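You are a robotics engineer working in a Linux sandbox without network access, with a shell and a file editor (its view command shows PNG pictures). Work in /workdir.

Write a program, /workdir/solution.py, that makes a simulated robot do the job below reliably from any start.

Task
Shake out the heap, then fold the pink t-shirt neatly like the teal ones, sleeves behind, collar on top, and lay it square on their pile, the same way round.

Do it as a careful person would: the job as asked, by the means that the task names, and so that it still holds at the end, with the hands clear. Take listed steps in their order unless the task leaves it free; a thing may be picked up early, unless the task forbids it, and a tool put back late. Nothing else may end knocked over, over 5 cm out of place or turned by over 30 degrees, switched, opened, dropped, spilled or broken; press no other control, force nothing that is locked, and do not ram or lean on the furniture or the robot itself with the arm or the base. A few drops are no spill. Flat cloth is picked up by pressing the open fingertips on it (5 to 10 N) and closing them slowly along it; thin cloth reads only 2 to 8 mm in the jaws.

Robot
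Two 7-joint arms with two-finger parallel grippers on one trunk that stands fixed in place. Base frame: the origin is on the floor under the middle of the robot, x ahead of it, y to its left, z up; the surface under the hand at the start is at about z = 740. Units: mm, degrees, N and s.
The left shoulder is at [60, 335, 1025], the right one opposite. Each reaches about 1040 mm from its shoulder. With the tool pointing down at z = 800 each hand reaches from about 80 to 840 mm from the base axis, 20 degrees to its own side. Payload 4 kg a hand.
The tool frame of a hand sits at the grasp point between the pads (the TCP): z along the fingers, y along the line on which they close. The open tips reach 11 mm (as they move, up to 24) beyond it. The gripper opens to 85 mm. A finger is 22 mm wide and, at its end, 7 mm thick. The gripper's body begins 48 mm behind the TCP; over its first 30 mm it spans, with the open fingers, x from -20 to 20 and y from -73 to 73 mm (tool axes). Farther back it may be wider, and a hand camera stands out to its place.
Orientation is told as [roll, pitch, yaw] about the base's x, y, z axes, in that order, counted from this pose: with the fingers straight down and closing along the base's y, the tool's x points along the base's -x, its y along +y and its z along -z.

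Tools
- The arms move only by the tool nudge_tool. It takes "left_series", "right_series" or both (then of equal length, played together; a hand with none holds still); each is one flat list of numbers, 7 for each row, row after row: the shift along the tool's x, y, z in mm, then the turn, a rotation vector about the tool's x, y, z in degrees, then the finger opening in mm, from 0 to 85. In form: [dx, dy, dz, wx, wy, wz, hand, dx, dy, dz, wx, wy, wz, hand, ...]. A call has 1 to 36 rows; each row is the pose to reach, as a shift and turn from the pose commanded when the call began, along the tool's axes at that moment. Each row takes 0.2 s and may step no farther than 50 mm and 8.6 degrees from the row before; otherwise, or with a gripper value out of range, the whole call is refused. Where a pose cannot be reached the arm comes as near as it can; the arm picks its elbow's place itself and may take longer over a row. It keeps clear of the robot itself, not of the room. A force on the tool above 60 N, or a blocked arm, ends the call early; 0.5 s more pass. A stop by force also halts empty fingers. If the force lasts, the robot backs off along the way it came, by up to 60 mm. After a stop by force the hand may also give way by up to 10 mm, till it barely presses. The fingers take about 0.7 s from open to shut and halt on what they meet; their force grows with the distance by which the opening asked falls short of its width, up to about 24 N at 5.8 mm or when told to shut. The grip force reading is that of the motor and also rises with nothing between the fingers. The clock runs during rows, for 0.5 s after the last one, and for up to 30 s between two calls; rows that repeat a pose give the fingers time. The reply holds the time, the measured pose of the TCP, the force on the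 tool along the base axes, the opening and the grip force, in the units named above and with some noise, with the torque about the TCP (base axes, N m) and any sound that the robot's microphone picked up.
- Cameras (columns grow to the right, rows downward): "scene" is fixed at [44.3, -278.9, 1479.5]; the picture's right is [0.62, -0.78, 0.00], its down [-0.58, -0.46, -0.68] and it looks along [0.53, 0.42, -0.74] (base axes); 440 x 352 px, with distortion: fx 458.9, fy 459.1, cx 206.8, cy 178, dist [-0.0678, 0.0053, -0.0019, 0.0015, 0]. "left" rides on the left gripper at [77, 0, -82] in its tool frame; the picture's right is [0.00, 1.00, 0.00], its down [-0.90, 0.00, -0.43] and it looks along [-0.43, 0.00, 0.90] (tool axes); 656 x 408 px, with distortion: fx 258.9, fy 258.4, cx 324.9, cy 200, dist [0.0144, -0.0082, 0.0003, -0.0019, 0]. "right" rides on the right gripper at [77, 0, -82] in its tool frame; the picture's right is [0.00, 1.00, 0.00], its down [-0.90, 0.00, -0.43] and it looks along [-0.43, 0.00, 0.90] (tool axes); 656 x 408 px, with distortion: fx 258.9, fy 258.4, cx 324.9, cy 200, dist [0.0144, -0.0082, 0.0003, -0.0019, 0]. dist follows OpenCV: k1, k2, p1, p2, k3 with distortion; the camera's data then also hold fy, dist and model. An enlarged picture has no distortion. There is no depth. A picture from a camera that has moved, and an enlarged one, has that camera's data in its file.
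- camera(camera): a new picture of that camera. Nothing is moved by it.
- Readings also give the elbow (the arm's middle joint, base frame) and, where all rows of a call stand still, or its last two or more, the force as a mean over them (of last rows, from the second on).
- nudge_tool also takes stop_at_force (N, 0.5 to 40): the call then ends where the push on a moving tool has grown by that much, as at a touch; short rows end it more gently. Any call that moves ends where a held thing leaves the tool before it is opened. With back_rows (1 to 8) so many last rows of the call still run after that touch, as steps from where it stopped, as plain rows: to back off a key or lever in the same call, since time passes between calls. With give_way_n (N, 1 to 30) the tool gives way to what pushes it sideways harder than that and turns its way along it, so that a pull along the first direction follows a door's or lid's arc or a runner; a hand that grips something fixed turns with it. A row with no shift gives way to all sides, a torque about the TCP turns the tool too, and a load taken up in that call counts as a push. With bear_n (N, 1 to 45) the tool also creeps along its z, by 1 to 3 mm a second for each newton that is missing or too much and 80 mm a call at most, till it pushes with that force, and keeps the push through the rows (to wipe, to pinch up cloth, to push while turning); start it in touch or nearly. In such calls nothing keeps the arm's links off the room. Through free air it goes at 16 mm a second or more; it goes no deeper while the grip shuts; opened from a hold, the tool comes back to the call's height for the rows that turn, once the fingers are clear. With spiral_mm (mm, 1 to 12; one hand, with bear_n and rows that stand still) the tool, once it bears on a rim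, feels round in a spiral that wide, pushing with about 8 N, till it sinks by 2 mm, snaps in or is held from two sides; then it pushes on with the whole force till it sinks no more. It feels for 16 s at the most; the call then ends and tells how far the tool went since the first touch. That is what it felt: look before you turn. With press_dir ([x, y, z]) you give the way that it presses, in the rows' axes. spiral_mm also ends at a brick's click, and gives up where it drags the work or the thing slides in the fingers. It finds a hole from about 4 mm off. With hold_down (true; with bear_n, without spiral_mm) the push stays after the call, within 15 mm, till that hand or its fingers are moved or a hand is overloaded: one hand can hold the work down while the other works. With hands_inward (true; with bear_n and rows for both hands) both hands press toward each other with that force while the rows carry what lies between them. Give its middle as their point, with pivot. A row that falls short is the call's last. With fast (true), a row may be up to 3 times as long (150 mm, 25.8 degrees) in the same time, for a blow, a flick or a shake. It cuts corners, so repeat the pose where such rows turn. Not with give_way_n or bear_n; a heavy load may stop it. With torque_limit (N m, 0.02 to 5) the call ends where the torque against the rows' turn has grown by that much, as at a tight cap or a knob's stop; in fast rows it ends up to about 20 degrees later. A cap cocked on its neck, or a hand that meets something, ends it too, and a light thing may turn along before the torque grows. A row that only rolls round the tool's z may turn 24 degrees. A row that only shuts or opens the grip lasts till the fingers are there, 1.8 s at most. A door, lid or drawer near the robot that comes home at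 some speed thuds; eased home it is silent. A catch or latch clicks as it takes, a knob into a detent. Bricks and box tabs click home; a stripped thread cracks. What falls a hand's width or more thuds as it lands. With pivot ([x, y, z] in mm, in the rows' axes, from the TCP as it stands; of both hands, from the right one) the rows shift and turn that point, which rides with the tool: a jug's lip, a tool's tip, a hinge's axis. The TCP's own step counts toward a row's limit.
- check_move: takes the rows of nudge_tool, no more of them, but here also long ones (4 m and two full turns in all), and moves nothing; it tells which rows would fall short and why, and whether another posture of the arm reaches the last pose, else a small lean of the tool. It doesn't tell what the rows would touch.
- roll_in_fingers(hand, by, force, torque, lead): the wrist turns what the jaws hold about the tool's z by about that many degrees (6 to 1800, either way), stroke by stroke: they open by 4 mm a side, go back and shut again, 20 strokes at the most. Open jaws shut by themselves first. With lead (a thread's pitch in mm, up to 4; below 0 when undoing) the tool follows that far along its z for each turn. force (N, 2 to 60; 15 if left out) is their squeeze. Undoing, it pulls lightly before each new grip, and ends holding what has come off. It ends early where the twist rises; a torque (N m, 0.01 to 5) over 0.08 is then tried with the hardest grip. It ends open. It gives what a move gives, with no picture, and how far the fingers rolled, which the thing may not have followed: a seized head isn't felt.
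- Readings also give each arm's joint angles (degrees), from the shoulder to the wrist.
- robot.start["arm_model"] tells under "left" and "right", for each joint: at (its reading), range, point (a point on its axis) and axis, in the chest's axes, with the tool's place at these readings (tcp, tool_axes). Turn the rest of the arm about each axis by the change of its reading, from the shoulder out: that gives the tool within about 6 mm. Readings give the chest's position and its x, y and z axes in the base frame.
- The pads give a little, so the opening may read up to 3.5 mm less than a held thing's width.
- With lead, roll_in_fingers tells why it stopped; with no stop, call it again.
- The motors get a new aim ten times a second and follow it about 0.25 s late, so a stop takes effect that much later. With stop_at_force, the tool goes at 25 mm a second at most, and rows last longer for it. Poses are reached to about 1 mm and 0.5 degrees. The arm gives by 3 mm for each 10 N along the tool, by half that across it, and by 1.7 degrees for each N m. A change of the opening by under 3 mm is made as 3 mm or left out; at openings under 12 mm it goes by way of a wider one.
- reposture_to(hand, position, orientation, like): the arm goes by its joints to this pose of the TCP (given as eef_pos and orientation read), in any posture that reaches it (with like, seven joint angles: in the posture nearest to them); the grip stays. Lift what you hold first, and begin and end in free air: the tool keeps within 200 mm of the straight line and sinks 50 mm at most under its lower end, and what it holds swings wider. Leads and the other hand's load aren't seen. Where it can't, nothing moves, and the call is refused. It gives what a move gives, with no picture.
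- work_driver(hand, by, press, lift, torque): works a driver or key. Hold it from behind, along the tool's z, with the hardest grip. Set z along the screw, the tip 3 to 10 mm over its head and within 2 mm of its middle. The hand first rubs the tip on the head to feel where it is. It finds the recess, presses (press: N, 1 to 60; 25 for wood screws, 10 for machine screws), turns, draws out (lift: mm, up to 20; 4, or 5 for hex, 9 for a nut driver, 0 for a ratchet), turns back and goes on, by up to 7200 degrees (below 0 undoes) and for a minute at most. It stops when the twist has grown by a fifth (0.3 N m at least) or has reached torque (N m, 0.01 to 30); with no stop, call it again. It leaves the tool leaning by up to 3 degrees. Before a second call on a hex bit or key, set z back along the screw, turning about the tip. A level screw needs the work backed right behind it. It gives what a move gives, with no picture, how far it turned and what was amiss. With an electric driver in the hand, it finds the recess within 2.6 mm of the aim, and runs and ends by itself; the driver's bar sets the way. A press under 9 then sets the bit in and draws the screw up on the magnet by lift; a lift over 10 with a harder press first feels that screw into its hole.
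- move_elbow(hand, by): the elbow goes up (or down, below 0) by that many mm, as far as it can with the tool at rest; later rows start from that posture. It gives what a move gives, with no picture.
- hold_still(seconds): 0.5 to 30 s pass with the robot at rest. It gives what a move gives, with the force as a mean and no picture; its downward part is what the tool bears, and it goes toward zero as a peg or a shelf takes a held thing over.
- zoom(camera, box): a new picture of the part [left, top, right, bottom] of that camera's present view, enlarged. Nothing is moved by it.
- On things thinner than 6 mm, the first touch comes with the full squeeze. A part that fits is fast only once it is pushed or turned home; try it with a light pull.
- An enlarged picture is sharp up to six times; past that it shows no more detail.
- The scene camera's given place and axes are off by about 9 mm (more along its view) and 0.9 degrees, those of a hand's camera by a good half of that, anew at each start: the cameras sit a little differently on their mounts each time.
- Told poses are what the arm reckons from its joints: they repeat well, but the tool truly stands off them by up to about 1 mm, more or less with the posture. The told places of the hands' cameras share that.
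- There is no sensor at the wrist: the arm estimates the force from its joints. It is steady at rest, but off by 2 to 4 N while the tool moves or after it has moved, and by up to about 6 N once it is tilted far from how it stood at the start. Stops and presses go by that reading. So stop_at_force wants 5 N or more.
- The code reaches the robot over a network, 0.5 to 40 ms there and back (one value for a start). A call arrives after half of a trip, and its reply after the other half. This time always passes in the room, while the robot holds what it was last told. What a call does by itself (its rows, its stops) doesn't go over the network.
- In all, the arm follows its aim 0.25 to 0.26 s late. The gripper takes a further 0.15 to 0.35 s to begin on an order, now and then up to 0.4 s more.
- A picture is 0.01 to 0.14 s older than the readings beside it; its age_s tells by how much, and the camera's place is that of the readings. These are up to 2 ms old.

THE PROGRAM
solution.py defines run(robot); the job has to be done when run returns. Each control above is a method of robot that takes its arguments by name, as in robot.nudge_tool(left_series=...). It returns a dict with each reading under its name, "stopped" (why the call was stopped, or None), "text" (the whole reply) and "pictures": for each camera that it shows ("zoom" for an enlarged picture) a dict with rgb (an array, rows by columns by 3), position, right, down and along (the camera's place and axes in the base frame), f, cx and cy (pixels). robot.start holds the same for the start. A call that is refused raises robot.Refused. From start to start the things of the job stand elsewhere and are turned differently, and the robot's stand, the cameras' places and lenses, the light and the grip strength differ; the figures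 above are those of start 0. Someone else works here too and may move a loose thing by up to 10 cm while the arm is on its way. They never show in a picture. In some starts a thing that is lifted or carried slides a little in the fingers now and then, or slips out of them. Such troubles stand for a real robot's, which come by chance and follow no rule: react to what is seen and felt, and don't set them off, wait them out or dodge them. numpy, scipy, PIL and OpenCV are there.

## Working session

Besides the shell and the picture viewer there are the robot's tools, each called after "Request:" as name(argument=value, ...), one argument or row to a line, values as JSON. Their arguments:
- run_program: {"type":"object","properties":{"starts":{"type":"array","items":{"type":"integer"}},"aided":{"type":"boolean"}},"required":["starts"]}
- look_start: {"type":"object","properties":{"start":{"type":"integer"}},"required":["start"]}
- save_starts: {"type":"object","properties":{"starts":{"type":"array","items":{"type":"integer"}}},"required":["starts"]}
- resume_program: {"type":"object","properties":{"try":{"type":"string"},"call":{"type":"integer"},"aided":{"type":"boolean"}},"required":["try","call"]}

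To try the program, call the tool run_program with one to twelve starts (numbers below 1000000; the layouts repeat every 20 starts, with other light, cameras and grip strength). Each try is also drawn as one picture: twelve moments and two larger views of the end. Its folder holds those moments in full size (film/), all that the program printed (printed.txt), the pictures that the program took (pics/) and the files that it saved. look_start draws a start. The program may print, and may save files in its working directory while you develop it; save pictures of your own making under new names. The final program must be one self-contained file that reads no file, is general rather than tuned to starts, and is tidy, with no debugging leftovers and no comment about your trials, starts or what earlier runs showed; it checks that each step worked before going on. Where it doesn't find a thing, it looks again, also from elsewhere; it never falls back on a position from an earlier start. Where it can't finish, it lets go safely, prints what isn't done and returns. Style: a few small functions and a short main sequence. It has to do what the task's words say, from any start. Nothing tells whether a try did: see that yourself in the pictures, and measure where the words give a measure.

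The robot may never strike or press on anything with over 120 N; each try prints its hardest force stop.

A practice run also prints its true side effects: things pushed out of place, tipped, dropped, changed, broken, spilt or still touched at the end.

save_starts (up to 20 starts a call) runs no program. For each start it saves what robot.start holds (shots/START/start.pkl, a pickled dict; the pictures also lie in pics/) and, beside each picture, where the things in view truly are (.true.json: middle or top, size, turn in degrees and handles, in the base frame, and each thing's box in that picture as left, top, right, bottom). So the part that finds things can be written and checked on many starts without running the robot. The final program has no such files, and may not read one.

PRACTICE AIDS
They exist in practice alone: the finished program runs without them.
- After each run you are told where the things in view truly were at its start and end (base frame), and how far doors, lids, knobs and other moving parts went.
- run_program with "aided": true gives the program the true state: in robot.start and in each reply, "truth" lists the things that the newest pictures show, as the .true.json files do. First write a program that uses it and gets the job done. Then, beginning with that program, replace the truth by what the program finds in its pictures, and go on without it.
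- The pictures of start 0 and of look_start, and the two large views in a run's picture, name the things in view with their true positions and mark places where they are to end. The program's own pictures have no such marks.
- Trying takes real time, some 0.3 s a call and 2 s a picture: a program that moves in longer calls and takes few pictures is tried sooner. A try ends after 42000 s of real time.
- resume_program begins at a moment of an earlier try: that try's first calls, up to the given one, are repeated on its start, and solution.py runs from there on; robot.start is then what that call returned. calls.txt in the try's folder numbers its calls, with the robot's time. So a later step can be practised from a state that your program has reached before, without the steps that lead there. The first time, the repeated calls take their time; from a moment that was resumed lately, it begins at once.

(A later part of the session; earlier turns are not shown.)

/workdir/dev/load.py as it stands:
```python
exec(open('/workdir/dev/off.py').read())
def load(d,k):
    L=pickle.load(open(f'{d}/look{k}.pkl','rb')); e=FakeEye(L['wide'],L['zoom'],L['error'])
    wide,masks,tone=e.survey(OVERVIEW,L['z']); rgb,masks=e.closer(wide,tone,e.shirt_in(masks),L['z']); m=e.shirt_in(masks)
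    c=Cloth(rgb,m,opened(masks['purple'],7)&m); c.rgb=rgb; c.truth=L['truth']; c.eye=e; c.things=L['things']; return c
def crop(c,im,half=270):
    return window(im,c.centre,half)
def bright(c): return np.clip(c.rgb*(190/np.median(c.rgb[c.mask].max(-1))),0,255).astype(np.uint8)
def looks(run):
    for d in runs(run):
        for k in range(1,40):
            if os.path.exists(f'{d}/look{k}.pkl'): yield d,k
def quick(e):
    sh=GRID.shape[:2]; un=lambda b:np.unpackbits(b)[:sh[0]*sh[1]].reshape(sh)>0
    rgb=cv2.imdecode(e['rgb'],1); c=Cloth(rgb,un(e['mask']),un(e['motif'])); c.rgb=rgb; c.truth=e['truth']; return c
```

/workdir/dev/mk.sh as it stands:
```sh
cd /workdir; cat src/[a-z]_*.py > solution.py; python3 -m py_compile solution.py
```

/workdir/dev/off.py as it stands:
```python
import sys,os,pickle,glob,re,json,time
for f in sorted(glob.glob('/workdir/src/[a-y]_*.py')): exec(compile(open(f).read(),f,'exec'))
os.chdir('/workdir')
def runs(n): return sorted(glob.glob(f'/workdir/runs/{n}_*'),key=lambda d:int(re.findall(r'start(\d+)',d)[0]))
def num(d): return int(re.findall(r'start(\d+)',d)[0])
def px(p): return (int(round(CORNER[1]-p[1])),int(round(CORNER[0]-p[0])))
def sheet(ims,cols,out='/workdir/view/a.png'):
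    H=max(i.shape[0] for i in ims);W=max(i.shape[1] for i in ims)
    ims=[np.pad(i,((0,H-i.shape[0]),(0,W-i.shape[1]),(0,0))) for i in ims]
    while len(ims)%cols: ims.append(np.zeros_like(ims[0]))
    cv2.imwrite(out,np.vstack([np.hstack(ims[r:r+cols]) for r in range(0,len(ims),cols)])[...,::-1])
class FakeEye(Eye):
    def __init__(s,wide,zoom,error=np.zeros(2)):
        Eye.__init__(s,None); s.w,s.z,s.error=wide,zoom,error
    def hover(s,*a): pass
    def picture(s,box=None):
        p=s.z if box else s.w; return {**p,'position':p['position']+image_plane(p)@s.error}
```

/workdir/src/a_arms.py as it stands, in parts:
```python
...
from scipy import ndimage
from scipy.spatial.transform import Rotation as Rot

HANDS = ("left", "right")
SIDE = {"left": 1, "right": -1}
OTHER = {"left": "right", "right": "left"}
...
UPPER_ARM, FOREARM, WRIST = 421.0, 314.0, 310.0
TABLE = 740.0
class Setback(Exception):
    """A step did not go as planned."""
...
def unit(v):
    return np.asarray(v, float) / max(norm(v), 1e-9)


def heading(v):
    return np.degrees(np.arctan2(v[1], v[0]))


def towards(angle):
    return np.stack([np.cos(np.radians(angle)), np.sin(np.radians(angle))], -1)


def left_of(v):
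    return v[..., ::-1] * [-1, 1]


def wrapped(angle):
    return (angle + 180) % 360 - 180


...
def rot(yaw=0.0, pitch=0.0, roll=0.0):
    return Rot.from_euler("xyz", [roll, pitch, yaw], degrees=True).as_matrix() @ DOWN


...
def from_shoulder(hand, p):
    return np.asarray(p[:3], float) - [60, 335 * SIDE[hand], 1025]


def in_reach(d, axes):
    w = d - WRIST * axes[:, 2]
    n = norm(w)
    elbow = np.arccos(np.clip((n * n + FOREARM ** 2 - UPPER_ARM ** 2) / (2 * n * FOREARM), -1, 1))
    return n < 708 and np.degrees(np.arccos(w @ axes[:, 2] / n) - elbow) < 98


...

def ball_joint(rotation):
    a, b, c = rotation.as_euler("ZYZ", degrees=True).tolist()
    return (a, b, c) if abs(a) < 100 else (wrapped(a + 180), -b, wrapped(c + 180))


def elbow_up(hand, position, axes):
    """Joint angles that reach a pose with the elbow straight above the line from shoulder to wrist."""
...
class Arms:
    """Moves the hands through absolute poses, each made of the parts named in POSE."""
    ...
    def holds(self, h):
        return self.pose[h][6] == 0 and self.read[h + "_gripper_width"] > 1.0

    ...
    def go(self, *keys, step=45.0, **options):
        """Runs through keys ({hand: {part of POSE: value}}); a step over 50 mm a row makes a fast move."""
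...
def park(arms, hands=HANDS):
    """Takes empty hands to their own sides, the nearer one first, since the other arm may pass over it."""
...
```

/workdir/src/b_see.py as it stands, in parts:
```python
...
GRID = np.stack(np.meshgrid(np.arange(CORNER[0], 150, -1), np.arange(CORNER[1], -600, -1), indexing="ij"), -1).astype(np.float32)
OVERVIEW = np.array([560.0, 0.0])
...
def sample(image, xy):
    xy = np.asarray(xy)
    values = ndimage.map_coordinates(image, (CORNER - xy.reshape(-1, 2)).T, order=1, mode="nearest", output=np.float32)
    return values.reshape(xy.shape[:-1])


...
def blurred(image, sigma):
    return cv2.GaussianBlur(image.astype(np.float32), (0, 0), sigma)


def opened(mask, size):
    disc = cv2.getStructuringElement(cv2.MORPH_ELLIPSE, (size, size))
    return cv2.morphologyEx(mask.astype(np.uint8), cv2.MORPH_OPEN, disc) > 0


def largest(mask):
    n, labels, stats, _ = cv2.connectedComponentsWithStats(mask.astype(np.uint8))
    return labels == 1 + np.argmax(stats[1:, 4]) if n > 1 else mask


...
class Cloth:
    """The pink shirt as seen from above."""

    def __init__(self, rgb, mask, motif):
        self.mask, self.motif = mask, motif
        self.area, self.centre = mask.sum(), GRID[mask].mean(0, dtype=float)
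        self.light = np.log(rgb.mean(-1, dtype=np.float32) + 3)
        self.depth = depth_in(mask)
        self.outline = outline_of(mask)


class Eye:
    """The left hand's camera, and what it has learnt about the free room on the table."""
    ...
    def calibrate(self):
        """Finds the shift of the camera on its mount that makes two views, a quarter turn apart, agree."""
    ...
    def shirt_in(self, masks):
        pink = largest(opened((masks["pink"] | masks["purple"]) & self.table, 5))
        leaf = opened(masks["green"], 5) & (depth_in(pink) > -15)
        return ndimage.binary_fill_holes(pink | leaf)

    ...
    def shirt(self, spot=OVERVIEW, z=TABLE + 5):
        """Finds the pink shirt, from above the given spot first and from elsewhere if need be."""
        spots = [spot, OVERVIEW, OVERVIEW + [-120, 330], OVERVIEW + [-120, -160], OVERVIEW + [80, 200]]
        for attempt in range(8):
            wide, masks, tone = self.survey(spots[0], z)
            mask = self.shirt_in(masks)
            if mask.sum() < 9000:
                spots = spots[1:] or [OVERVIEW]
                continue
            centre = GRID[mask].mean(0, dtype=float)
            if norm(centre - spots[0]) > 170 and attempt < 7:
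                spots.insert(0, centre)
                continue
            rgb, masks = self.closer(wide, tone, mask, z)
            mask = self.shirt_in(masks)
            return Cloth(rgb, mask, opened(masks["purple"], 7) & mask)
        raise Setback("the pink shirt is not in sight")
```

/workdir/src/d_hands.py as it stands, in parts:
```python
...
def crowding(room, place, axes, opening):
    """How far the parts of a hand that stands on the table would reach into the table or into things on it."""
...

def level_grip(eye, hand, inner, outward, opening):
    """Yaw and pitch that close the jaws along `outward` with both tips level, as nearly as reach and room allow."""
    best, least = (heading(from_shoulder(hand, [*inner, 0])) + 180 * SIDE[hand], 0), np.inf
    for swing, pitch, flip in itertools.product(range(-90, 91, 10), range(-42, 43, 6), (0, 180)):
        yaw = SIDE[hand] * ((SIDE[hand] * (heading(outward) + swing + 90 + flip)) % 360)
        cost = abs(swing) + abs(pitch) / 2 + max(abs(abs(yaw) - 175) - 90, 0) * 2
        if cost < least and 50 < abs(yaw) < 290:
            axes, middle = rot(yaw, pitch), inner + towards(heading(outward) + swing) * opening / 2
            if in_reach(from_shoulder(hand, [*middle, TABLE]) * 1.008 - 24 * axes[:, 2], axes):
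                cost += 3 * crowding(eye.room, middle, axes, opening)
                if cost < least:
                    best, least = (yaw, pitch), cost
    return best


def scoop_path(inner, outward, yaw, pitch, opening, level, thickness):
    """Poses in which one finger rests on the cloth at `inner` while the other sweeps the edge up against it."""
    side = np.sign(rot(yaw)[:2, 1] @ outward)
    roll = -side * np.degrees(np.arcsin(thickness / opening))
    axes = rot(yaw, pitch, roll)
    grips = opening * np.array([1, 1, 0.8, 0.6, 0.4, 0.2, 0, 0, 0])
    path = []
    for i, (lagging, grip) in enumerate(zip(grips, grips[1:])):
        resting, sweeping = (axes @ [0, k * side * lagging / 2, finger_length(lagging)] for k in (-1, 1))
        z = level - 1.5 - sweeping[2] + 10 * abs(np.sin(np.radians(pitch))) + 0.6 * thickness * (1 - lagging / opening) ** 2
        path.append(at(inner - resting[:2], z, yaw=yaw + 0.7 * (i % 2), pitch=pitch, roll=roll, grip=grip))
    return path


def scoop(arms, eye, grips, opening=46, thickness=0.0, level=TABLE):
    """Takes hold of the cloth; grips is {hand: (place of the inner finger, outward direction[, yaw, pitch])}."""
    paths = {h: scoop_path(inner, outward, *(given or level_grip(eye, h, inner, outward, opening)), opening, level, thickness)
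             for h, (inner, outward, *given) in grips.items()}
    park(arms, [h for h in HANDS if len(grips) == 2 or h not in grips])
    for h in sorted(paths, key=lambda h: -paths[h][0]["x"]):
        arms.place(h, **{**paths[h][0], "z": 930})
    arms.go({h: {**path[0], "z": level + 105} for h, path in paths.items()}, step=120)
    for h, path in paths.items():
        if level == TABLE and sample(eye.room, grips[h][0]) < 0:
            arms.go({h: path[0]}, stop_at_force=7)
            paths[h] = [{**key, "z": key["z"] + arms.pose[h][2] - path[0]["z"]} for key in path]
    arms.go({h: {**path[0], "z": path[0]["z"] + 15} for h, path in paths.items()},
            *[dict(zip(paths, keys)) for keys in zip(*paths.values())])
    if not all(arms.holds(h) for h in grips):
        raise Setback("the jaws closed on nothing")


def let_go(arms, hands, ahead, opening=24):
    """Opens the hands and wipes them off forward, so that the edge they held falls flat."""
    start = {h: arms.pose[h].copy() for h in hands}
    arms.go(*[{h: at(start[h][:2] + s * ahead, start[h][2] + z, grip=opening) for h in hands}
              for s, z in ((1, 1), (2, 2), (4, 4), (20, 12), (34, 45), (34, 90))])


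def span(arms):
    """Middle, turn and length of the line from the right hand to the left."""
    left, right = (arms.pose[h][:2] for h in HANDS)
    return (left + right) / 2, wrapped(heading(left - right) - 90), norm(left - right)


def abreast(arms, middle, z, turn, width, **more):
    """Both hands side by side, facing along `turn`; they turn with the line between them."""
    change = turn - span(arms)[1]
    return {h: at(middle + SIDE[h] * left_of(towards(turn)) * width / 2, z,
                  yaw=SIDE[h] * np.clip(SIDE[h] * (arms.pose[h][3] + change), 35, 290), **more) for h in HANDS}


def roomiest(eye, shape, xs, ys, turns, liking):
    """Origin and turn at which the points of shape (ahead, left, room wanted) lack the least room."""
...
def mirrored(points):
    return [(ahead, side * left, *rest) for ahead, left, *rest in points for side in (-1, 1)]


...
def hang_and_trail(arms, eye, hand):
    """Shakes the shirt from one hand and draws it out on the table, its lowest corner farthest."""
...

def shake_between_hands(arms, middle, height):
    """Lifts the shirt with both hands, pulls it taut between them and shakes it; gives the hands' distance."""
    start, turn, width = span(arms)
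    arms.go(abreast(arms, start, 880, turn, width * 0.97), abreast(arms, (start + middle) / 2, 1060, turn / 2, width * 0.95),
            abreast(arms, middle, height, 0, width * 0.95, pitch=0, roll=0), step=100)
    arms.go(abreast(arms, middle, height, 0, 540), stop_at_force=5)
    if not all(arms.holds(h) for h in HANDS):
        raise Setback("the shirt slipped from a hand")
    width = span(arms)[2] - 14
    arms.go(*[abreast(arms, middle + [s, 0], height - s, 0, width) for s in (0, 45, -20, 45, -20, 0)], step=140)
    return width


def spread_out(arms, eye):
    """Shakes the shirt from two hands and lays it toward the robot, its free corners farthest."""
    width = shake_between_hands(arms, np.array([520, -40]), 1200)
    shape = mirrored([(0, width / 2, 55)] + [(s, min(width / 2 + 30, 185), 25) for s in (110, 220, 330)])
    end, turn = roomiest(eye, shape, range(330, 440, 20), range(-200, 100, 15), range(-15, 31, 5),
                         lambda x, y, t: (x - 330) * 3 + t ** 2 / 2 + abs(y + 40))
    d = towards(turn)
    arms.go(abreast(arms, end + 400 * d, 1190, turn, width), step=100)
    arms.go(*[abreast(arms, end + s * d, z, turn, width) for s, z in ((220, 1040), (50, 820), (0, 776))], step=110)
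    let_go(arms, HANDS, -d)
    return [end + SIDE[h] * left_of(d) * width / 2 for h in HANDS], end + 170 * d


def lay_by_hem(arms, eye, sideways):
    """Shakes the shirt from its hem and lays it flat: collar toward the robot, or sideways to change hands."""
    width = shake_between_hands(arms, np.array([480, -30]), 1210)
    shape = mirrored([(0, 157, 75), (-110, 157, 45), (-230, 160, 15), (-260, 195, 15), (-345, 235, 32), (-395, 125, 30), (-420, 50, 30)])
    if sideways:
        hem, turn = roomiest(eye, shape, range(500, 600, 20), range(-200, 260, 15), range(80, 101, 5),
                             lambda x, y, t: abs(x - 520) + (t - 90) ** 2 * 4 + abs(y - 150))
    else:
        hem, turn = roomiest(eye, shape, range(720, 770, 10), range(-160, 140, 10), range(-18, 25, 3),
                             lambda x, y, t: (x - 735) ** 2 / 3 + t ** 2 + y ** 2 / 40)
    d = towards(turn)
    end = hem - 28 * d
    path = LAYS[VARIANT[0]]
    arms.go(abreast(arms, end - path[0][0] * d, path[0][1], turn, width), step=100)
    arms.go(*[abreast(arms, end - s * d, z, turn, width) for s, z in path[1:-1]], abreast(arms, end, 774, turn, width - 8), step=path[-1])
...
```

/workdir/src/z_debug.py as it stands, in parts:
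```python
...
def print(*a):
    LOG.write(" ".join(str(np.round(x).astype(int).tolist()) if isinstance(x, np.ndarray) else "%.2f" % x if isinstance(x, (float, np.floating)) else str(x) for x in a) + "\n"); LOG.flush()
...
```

View /workdir/view/a.png

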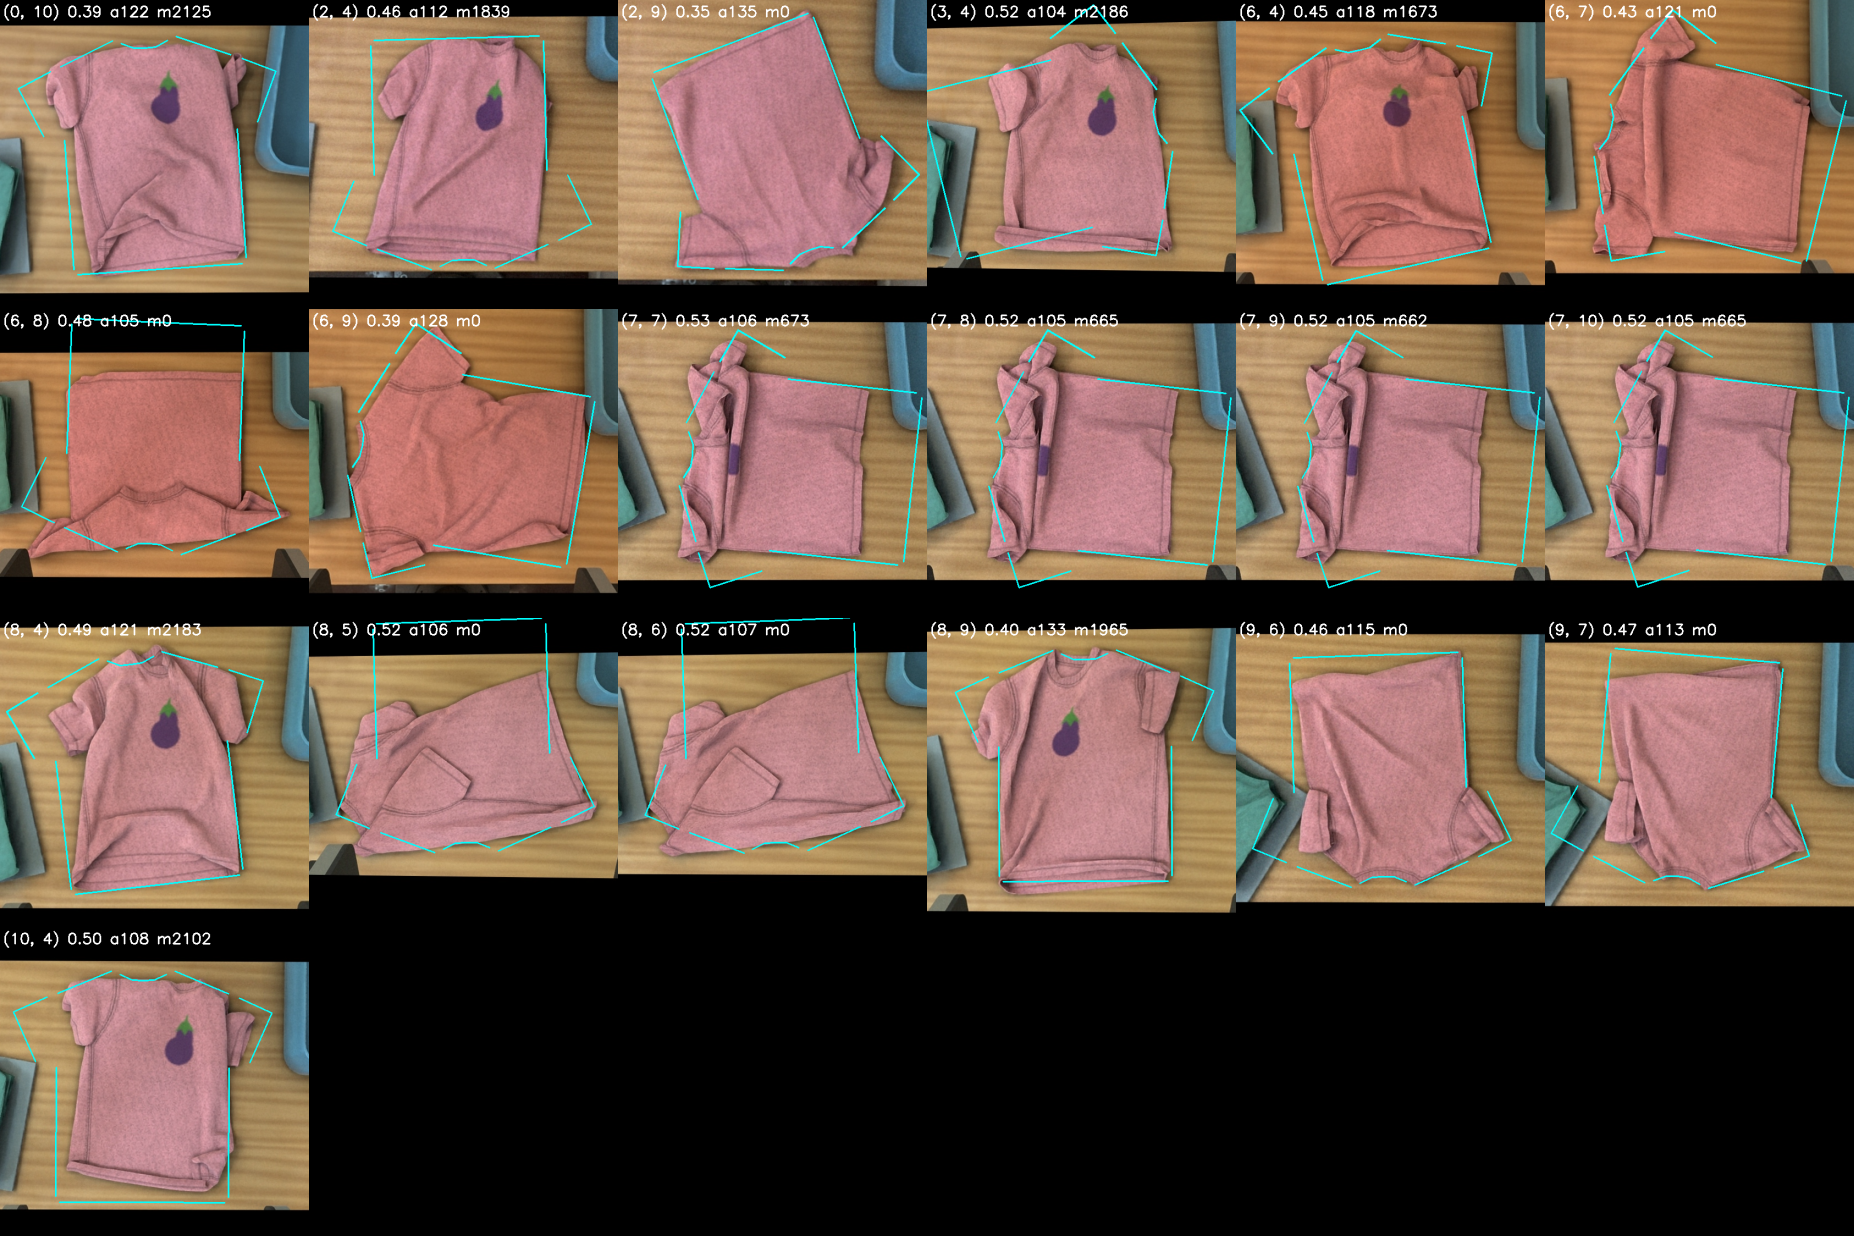

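```bash
cd /workdir; python3 - <<'E'
import re
def sub(f,a,b):
    s=open(f).read(); assert s.count(a)==1,(f,a,s.count(a)); open(f,'w').write(s.replace(a,b))
f='src/a_arms.py'
s=open(f).read()
i=s.index('def in_reach'); j=s.index('def ball_joint')
s=s[:i]+'''def strain(d, axes):
    """1 where a pose is too far from the shoulder, -1 where it is too near, and 0 where the arm reaches it."""
    w = d - WRIST * axes[:, 2]
    n = norm(w)
    elbow = np.arccos(np.clip((n * n + FOREARM ** 2 - UPPER_ARM ** 2) / (2 * n * FOREARM), -1, 1))
    return -1 if n < 296 else int(n > 708 or np.degrees(np.arccos(w @ axes[:, 2] / n) - elbow) > 98)


def attitude(hand, pose):
    """The tool's axes for a pose, tipped to or from the shoulder as far as reach demands."""
    d, axes = from_shoulder(hand, pose), rot(*pose[3:6])
    way = strain(d, axes)
    if not way:
        return axes
    hinge, low, high = way * unit([d[1], -d[0], 0]), 0.0, 80.0 if way > 0 else 35.0
    for _ in range(9):
        mid = (low + high) / 2
        low, high = (mid, high) if strain(d, Rot.from_rotvec(hinge * mid, degrees=True).as_matrix() @ axes) == way else (low, mid)
    return Rot.from_rotvec(hinge * high, degrees=True).as_matrix() @ axes


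'''+s[j:]
s=s.replace('from scipy.spatial','from scipy.optimize import least_squares\nfrom scipy.spatial')
open(f,'w').write(s)
f='src/b_see.py'
sub(f,'''    def __init__(self, rgb, mask, motif):
        self.mask, self.motif = mask, motif
''','''    def __init__(self, rgb, mask, masks):
        self.mask = mask
        self.motif, self.leaf = (largest(opened(masks[k], 5) & mask) for k in ("purple", "green"))
''')
sub(f,'''            mask = self.shirt_in(masks)
            return Cloth(rgb, mask, opened(masks["purple"], 7) & mask)''','''            return Cloth(rgb, self.shirt_in(masks), masks)''')
sub('dev/load.py',"Cloth(rgb,m,opened(masks['purple'],7)&m)","Cloth(rgb,m,masks)")
E
cat > src/c_shape.py <<'E'


# ---------------------------------------------------------------- reading the shirt's shape

# Half of the flat shirt's outline, as (distance from the hem, distance from the middle line).
PATTERN = dict(hem=[(0, 0), (0, 150)], side=[(10, 157), (245, 157)], sleeve=[(255, 195), (345, 235), (372, 175)],
               shoulder=[(380, 155), (420, 58)], neck=[(414, 42), (404, 20), (403, 0)])
MOTIF_FROM_HEM = 282


class Frame:
    """Places on the table, counted from an origin: first along `turn`, then to the left of it."""

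    def __init__(self, origin, turn):
        self.origin, self.turn = np.asarray(origin, float), wrapped(turn)
        self.ahead, self.left = towards(turn), towards(turn + 90)

    def __call__(self, points):
        return self.origin + np.asarray(points, float) @ [self.ahead, self.left]

    def local(self, places):
        return (places - self.origin) @ np.transpose([self.ahead, self.left])


def traced(corners, step=12):
    return np.concatenate([np.linspace(a, b, int(norm(np.subtract(a, b)) / step) + 2) for a, b in zip(corners, corners[1:])])


def fit_outline(depth, points, guesses, softnesses=(40, 10)):
    """The frame that lays the points best on an outline, and their mean misfit from 0 to 1."""
    def misfit(v, soft):
        d = sample(depth, Frame(v[:2], v[2])(points))
        return d / np.hypot(d, soft)

    def slopes(v, soft):
        return np.stack([(misfit(v + s, soft) - misfit(v - s, soft)) / (2 * s.sum()) for s in np.diag([1.5, 1.5, 0.4])], 1)

    fits = []
    for guess in guesses:
        v = [*guess.origin, guess.turn]
        for soft in softnesses:
            fit = least_squares(misfit, v, slopes, x_scale=(4, 4, 1), args=(soft,), max_nfev=25)
            v = fit.x
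        fits.append((Frame(v[:2], v[2]), 2 * fit.cost / len(points)))
    return min(fits, key=lambda f: f[1])


def shirt_frame(cloth):
    """The frame of a shirt that lies open (from the hem's middle to the collar), and whether it is face up."""
    if cloth.area < 92000:
        return None, False
    if cloth.motif.sum() > 1300 and cloth.leaf.sum() > 100:
        motif = GRID[cloth.motif].mean(0)
        turn = heading(GRID[cloth.leaf].mean(0) - motif)
        return Frame(motif - MOTIF_FROM_HEM * towards(turn), turn), True
    points = np.concatenate([traced(part) * [1, side] for part in PATTERN.values() for side in (1, -1)])
    frame, misfit = fit_outline(cloth.depth, points, [Frame(cloth.centre - 205 * towards(t), t) for t in range(0, 360, 20)])
    print("fit", frame.origin, frame.turn, misfit)
    return frame if misfit < 0.5 and cloth.motif.sum() < 200 else None, False


def tips_of(cloth):
    """The corners of the outline, as (place, outward direction, bluntness)."""
    blunt = sample(blurred(cloth.mask, 16), cloth.outline)
    corners = (blunt == ndimage.minimum_filter1d(blunt, 51, mode="wrap")) & (blunt < 0.45)
    body = GRID[cloth.mask]
    return [(p, unit(p - body[norm(body - p, axis=1) < 40].mean(0)), b) for p, b in zip(cloth.outline[corners], blunt[corners])]


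def stitched(cloth, p, q):
    """How much of the edge from p to q has the hem's line of stitches just inside it."""
    inward = unit(left_of(p - q))
    inward *= np.sign(inward @ (cloth.centre - p))
    line = np.linspace(p, q, 250)[20:-20]
    bulge = ndimage.gaussian_filter1d(sample(cloth.depth, line), 6)
    band = sample(cloth.light, line[:, None] + (np.arange(7, 26) - bulge[:, None])[..., None] * inward)
    band = ndimage.gaussian_filter(band, (7, 0.8))
    ridge = (np.minimum(band[:, :-8], band[:, 8:]) - band[:, 4:-4]).max(1)
    return np.mean(ridge > 0.075) if abs(bulge).max() < 32 else 0


def find_hem(cloth):
    """The two corners between which the hem shows, or None."""
    pairs = [(a, b) for a, b in itertools.combinations(tips_of(cloth), 2) if 200 < norm(a[0] - b[0]) < 335]
    scores = [norm(a[0] - b[0]) * (2 * stitched(cloth, a[0], b[0]) - 1) for a, b in pairs]
    return list(pairs[np.argmax(scores)]) if max(scores, default=0) > 125 else None


def choose_tips(cloth, last):
    """The one or two corners to take next, given where the hands last let go of the shirt."""
    tips = tips_of(cloth)

    def best(score):
        return max(tips, key=lambda t: score(t[0]) - 200 * t[2])

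    if not last:
        return [best(lambda p: norm(p - cloth.centre))]
    held = [best(lambda p: -norm(p - q)) for q in last]
    if len(last) == 1:
        far = best(lambda p: norm(p - last[0]))
        return [far, held[0]] if norm(far[0] - held[0][0]) > 440 else [far]
    across = unit(left_of(last[0] - last[1]))
    deep = best(lambda p: abs((p - last[0]) @ across))
    mate = min(held, key=lambda t: norm(t[0] - deep[0]) + 1000 * (norm(t[0] - deep[0]) < 230))
    return [deep, mate] if norm(mate[0] - deep[0]) >= 230 and abs((deep[0] - last[0]) @ across) > 150 else [deep]


def bearing(p):
    """Of two places, the one with the larger bearing is the left hand's, or the arms would cross."""
    return heading(p + [250, 0])


def tip_grips(cloth, tips):
    """Scoop grips for one corner, or for two with the jaws square to the line between them."""
    if len(tips) == 1:
        p, outward, _ = tips[0]
        return {"right" if p[1] < 150 else "left": (p - 27 * outward, outward)}
    tips = sorted(tips, key=lambda t: -bearing(t[0]))
    across = unit(left_of(tips[0][0] - tips[1][0]))
    across *= np.sign((tips[0][0] - cloth.centre) @ across) or 1
    return {h: (p - 17 * outward - 15 * across, across) for h, (p, outward, _) in zip(HANDS, tips)}


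def shoulder_grips(cloth, frame, face_up):
    """Scoop grips on the shoulders that hang the shirt with its face to the robot, or None."""
    grips = {}
    for h in HANDS:
        side = SIDE[h] if face_up else -SIDE[h]
        for out in range(WIDE[0], 60, -15):
            line = frame([(along, side * out) for along in range(300, 470)])
            inside = np.flatnonzero(sample(cloth.depth, line) > 0)
            if len(inside) and abs(300 + inside[-1] - (443 - 0.41 * out)) < 28:
                grips[h] = (line[inside[-1]] - 26 * frame.ahead, frame.ahead)
                break
    return grips if len(grips) == 2 and bearing(grips["left"][0]) > bearing(grips["right"][0]) - 3 else None
E
python3 - <<'E'
def sub(f,a,b):
    s=open(f).read(); assert s.count(a)==1,(f,a,s.count(a)); open(f,'w').write(s.replace(a,b))
f='/workdir/src/d_hands.py'
s=open(f).read()
i=s.index('def level_grip'); j=s.index('def scoop_path')
s=s[:i]+'''def level_grip(eye, hand, inner, outward, opening, liked_yaw):
    """Yaw and pitch that close the jaws along `outward` with both tips level, as nearly as reach and room allow."""
    best, least = (heading(from_shoulder(hand, [*inner, 0])) + 180 * SIDE[hand], 0), np.inf
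    for swing, pitch, flip in itertools.product(range(-90, 91, 10), range(-42, 43, 6), (-90, 90)):
        yaw = 140 * SIDE[hand] + wrapped(heading(outward) + swing + flip - 140 * SIDE[hand])
        cost = abs(swing) + abs(pitch) / 2 + abs(yaw - liked_yaw) / 6
        if cost >= least:
            continue
        axes, middle = rot(yaw, pitch), inner + towards(heading(outward) + swing) * opening / 2
        place = [*middle, TABLE] - 24 * axes[:, 2]
        if not any(strain(from_shoulder(hand, place) * k, axes) for k in (0.98, 1.008)):
            cost += 3 * crowding(eye.room, middle, axes, opening) + 4 * max(abs(elbow_up(hand, place, axes)[6]) - 135, 0)
            if cost < least:
                best, least = (yaw, pitch), cost
    return best


'''+s[j:]
s=s.replace('''    paths = {h: scoop_path(inner, outward, *(given or level_grip(eye, h, inner, outward, opening)), opening, level, thickness)
             for h, (inner, outward, *given) in grips.items()}
''','''    paths = {}
    for h, (inner, outward, *stance) in grips.items():
        liked_yaw = 180 * SIDE[h]
        if len(grips) == 2:
            liked_yaw = 90 * SIDE[h] + wrapped(heading(grips["left"][0] - grips["right"][0]) - 90)
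        paths[h] = scoop_path(inner, outward, *(stance or level_grip(eye, h, inner, outward, opening, liked_yaw)), opening, level, thickness)
''')
s=s.replace("(arms.pose[h][3] + change), 35, 290)","(arms.pose[h][3] + change), 0, 235)")
i=s.index('def shake_between_hands')
s=s[:i]+'''def shake_between_hands(arms, middle, height):
    """Lifts the shirt with both hands, pulls it taut between them and shakes it; gives the hands' distance."""
    start, turn, width = span(arms)
    arms.go(abreast(arms, start, 880, turn, width * 0.97), abreast(arms, (start + middle) / 2, 1060, turn / 2, width * 0.95),
            abreast(arms, middle, height, 0, width * 0.95, pitch=0, roll=0), step=100)
    arms.go(abreast(arms, middle, height, 0, 540), stop_at_force=5)
    if not all(arms.holds(h) for h in HANDS):
        raise Setback("the shirt slipped from a hand")
    width = span(arms)[2] - 12
    arms.go(*[abreast(arms, middle + [s, 0], height - s, 0, width) for s in (0, 45, -20, 45, -20, 0)], step=140)
    return width


def lay_down(arms, end, turn, width, run=470):
    """Draws the hanging shirt onto the table toward `end`, so that it trails out along `turn`, and lets go."""
    d = towards(turn)
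    arms.go(abreast(arms, end + run * d, 1195, turn, width), step=100)
    arms.go(*[abreast(arms, end + s * run * d, z, turn, width) for s, z in ((0.96, 1135), (0.15, 805), (0, 774))], step=100)
    let_go(arms, HANDS, -d)
    return [end + SIDE[h] * left_of(d) * width / 2 for h in HANDS], end + 0.4 * run * d


def spread_out(arms, eye, hold):
    """Shakes the shirt from two hands and lays it out, with room for what comes after that kind of hold."""
    width = shake_between_hands(arms, np.array([520, -20]), 1200)
    print("WIDTH", hold, width)
    if hold == "swap":
        return lay_down(arms, np.array([490, 45]), -85, width, 200)
    shape = mirrored([(0, width / 2, 45)] + {
        "tips": [(s, min(width / 2, 185), 20) for s in (110, 220, 330)],
        "hem": [(120, 157, 15), (250, 190, 15), (330, 215, 15), (380, 130, 40)],
        "shoulders": [(30, 235, 35), (120, 200, 15), (250, 157, 20), (360, 157, 75)]}[hold])
    nearest = 360 if hold == "shoulders" else 335
    end, turn = roomiest(eye, shape, range(nearest, 400, 10), range(-160, 120, 10), range(-18, 25, 3),
                         lambda x, y, t: (x - nearest) * 4 + t ** 2 + y ** 2 / 40)
    return lay_down(arms, end, turn, width)


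def put_down(arms, eye):
    """After a setback: lays down whatever is still held, and parks the hands."""
    for attempt in range(4):
        try:
            holding = [h for h in HANDS if arms.holds(h)]
            if attempt == 0 and len(holding) == 1 and arms.pose[holding[0]][2] > 900:
                park(arms, [OTHER[holding[0]]])
                return hang_and_trail(arms, eye, holding[0])
            if attempt < 2 and holding:
                arms.go({h: dict(z=min(arms.pose[h][2], 860)) for h in holding})
            arms.go(*[{h: dict(grip=40) for h in HANDS}] * 3)
            for h in HANDS if attempt else ():
                arms.place(h, z=max(arms.pose[h][2], 930))
            park(arms)
            break
        except Setback as why:
            print("while letting go:", why)
    return [], OVERVIEW
'''
open(f,'w').write(s)
E
cat > src/e_main.py <<'E'


WIDE = [150]


def run(robot):
    arms = Arms(robot)
    eye = Eye(arms)
    park(arms, ["right"])
    eye.calibrate()
    last, spot, hold, setbacks, lays = [], OVERVIEW, None, 0, 0
    first = int(robot.truth["centre"][0]) % 3
    for cycle in range(10):
        try:
            cloth = eye.shirt(spot)
            if lays == 3 or cycle == 9:
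                break
            WIDE[0] = (150, 120, 180)[(first + lays) % 3]
            frame, face_up = shirt_frame(cloth)
            grips, hem = frame and shoulder_grips(cloth, frame, face_up), find_hem(cloth)
            if grips and setbacks < 2:
                hold = "shoulders"
                lays += 1
            elif hem and setbacks < 2:
                hold, grips = "swap" if hold == "hem" and cloth.motif.sum() < 200 else "hem", tip_grips(cloth, hem)
            else:
                hold, grips = "tips", tip_grips(cloth, choose_tips(cloth, last))
            print("HOLD", hold, WIDE, face_up)
            scoop(arms, eye, grips, 42 if len(grips) == 1 else 48)
            last, spot = hang_and_trail(arms, eye, *grips) if len(grips) == 1 else spread_out(arms, eye, hold)
            setbacks = 0
        except Setback as why:
            print("SETBACK", why)
            hold, setbacks = None, setbacks + 1
            last, spot = put_down(arms, eye)
E
sh dev/mk.sh; cat > /tmp/h4.py <<'E'
exec(open('/workdir/dev/load.py').read()); ims=[]
_p=print; print=lambda *a:None
for s,k in [(0,3),(0,5),(0,10),(2,3),(2,4),(2,5),(2,9),(3,3),(3,4),(3,6),(4,3),(6,4),(6,7),(6,9),(7,3),(7,7),(8,4),(8,9),(9,3),(9,6),(10,4),(11,3),(11,4),(1,3)]:
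    c=load(f'runs/017_start{s}',k); im=bright(c); frame,up=shirt_frame(c); g=frame and shoulder_grips(c,frame,up); hem=find_hem(c); what='sh' if g else 'hem' if hem else '-'
    g=g or (hem and tip_grips(c,hem)) or {}
    if frame: cv2.line(im,px(frame((0,0))),px(frame((403,0))),(0,255,0),2)
    txt=''
    for h,(p,n) in g.items():
        cv2.line(im,px(p),px(p+46*n),(0,255,255),4); cv2.putText(im,h[0],px(p),0,1.2,(255,255,255),3)
        y,pi=level_grip(c.eye,h,p,n,48,90*SIDE[h]+wrapped(heading(g['left'][0]-g['right'][0])-90)); txt+=f' {y:.0f}/{pi}'
    im=crop(c,im,280).copy(); cv2.putText(im,f'{s}:{k} {what}{txt} m{c.motif.sum()} l{c.leaf.sum()}',(5,30),0,0.8,(255,255,255),2); ims.append(cv2.resize(im,None,fx=.5,fy=.5,interpolation=cv2.INTER_AREA))
sheet(ims,6)
E
time python3 /tmp/h4.py
```

```text
real	0m14.232s
user	0m13.969s
sys	0m0.547s
```

View /workdir/view/a.png

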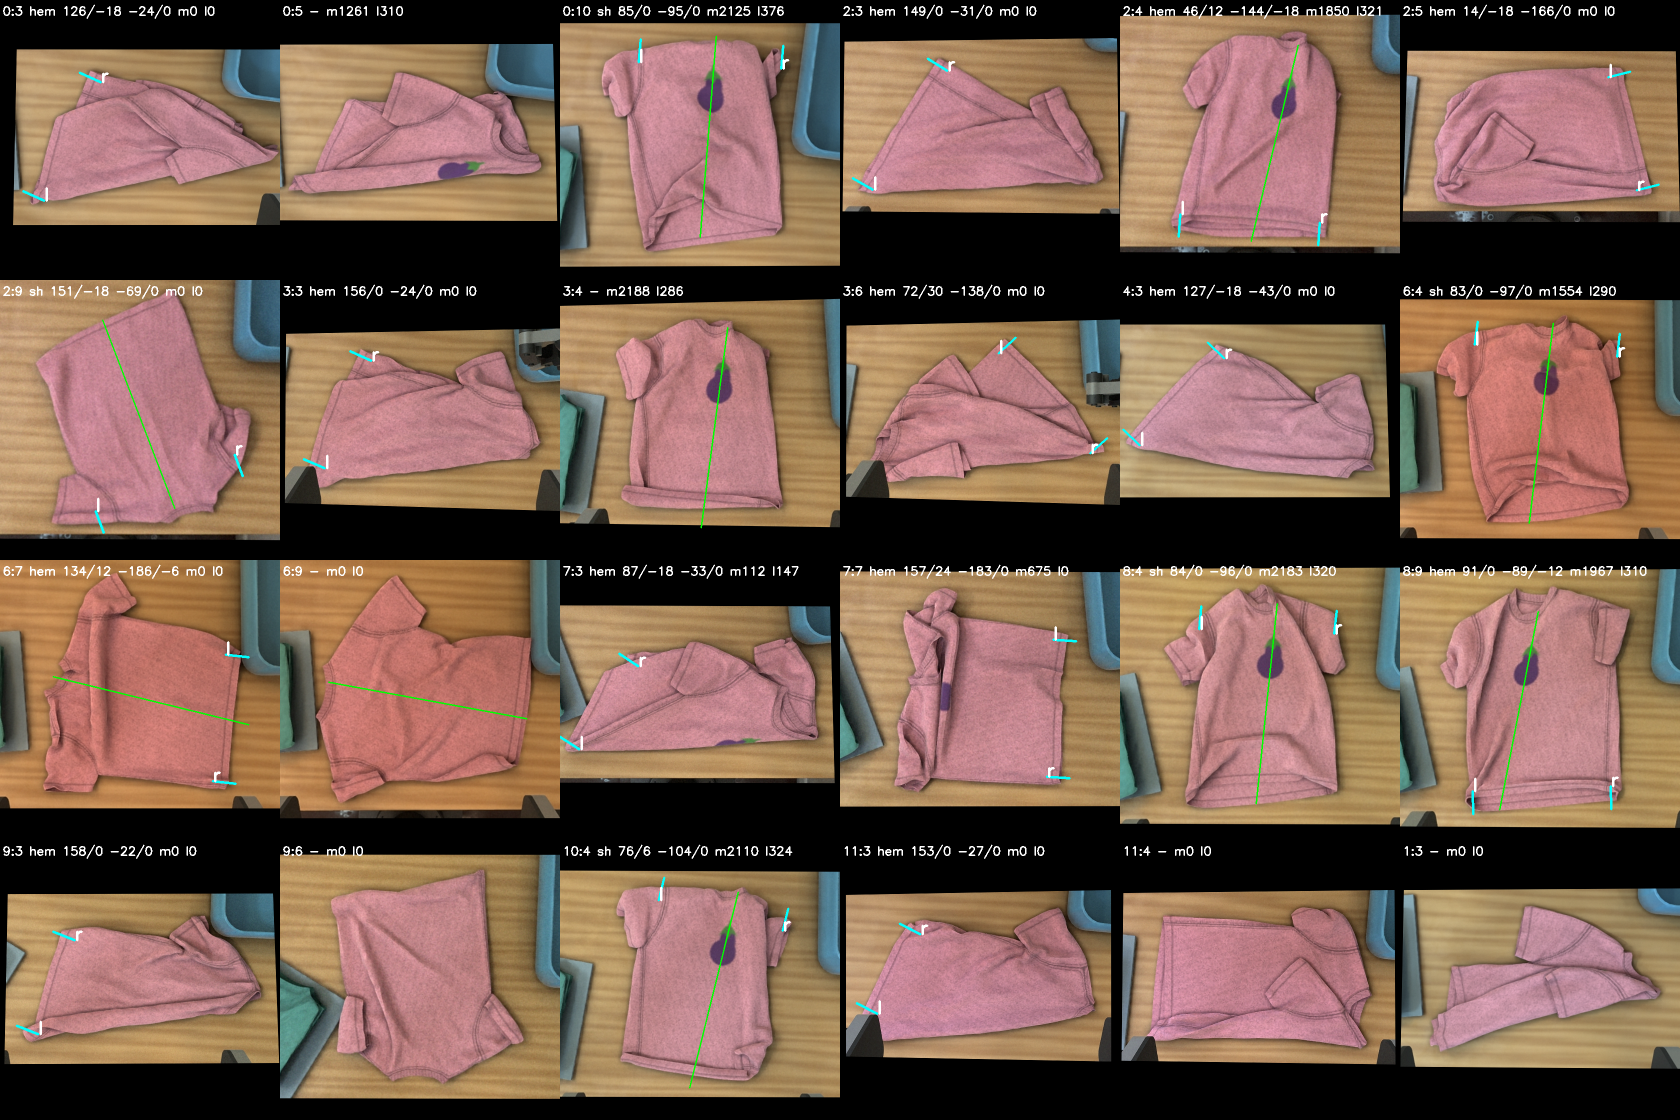

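```bash
cd /workdir; python3 - <<'E'
def sub(f,a,b):
    s=open(f).read(); assert s.count(a)==1,(f,a,s.count(a)); open(f,'w').write(s.replace(a,b))
f='src/c_shape.py'
sub(f,"MOTIF_FROM_HEM = 282","MOTIF_FROM_HEM, MOTIF_SLANT = 275, 10")
sub(f,"- motif)\n","- motif) + MOTIF_SLANT\n")
s=open(f).read(); i=s.index('def shoulder_grips')
s=s[:i]+'''def shoulder_grip(cloth, frame, side):
    """The outermost place at which the shoulder's edge lies as the pattern has it; failing that, the top corner."""
    for out in range(WIDE[0], 70, -10):
        line = frame([(along, side * out) for along in range(290, 480)])
        top = np.argmax(sample(cloth.depth, line) < 0)
        if abs(290 + top - (443 - 0.41 * out)) < 30 and sample(cloth.depth, line[top] - 26 * frame.ahead) > 15:
            return line[top] - 26 * frame.ahead, frame.ahead
    corner = cloth.outline[np.argmax(frame.local(cloth.outline) @ [1, 0.6 * side])]
    return corner - 22 * frame.ahead - 14 * side * frame.left, frame.ahead


def shoulder_grips(cloth, frame, face_up):
    """Scoop grips on the shoulders that hang the shirt with its face to the robot, or None."""
    grips = {h: shoulder_grip(cloth, frame, SIDE[h] if face_up else -SIDE[h]) for h in HANDS}
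    left, right = (grips[h][0] for h in HANDS)
    return grips if norm(left - right) > 215 and bearing(left) > bearing(right) - 3 else None
'''
open(f,'w').write(s)
E
sh dev/mk.sh; python3 - <<'E'
exec(open('/workdir/dev/load.py').read()); ims=[]
_p=print; print=lambda *a:None
for s,k in [(0,10),(2,4),(3,4),(6,4),(8,4),(8,9),(10,4),(2,9)]:
    c=load(f'runs/017_start{s}',k); im=bright(c); frame,up=shirt_frame(c); _p(s,k,frame.local(np.array(c.truth['neck'][:2])).round())
    WIDE[0]=180
    g=shoulder_grips(c,frame,up) or {}
    cv2.line(im,px(frame((0,0))),px(frame((403,0))),(0,255,0),2)
    for h,(p,n) in g.items():
        cv2.line(im,px(p),px(p+46*n),(0,255,255),4); cv2.putText(im,h[0],px(p),0,1.2,(255,255,255),3)
    im=crop(c,im,280).copy(); ims.append(cv2.resize(im,None,fx=.5,fy=.5,interpolation=cv2.INTER_AREA))
sheet(ims,4)
E
```

```text
0 10 [338.  29.]
2 4 [383.  44.]
3 4 [378.  59.]
6 4 [358.   7.]
8 4 [410.  58.]
8 9 [423. -33.]
10 4 [364.  12.]
2 9 [424.  20.]
```

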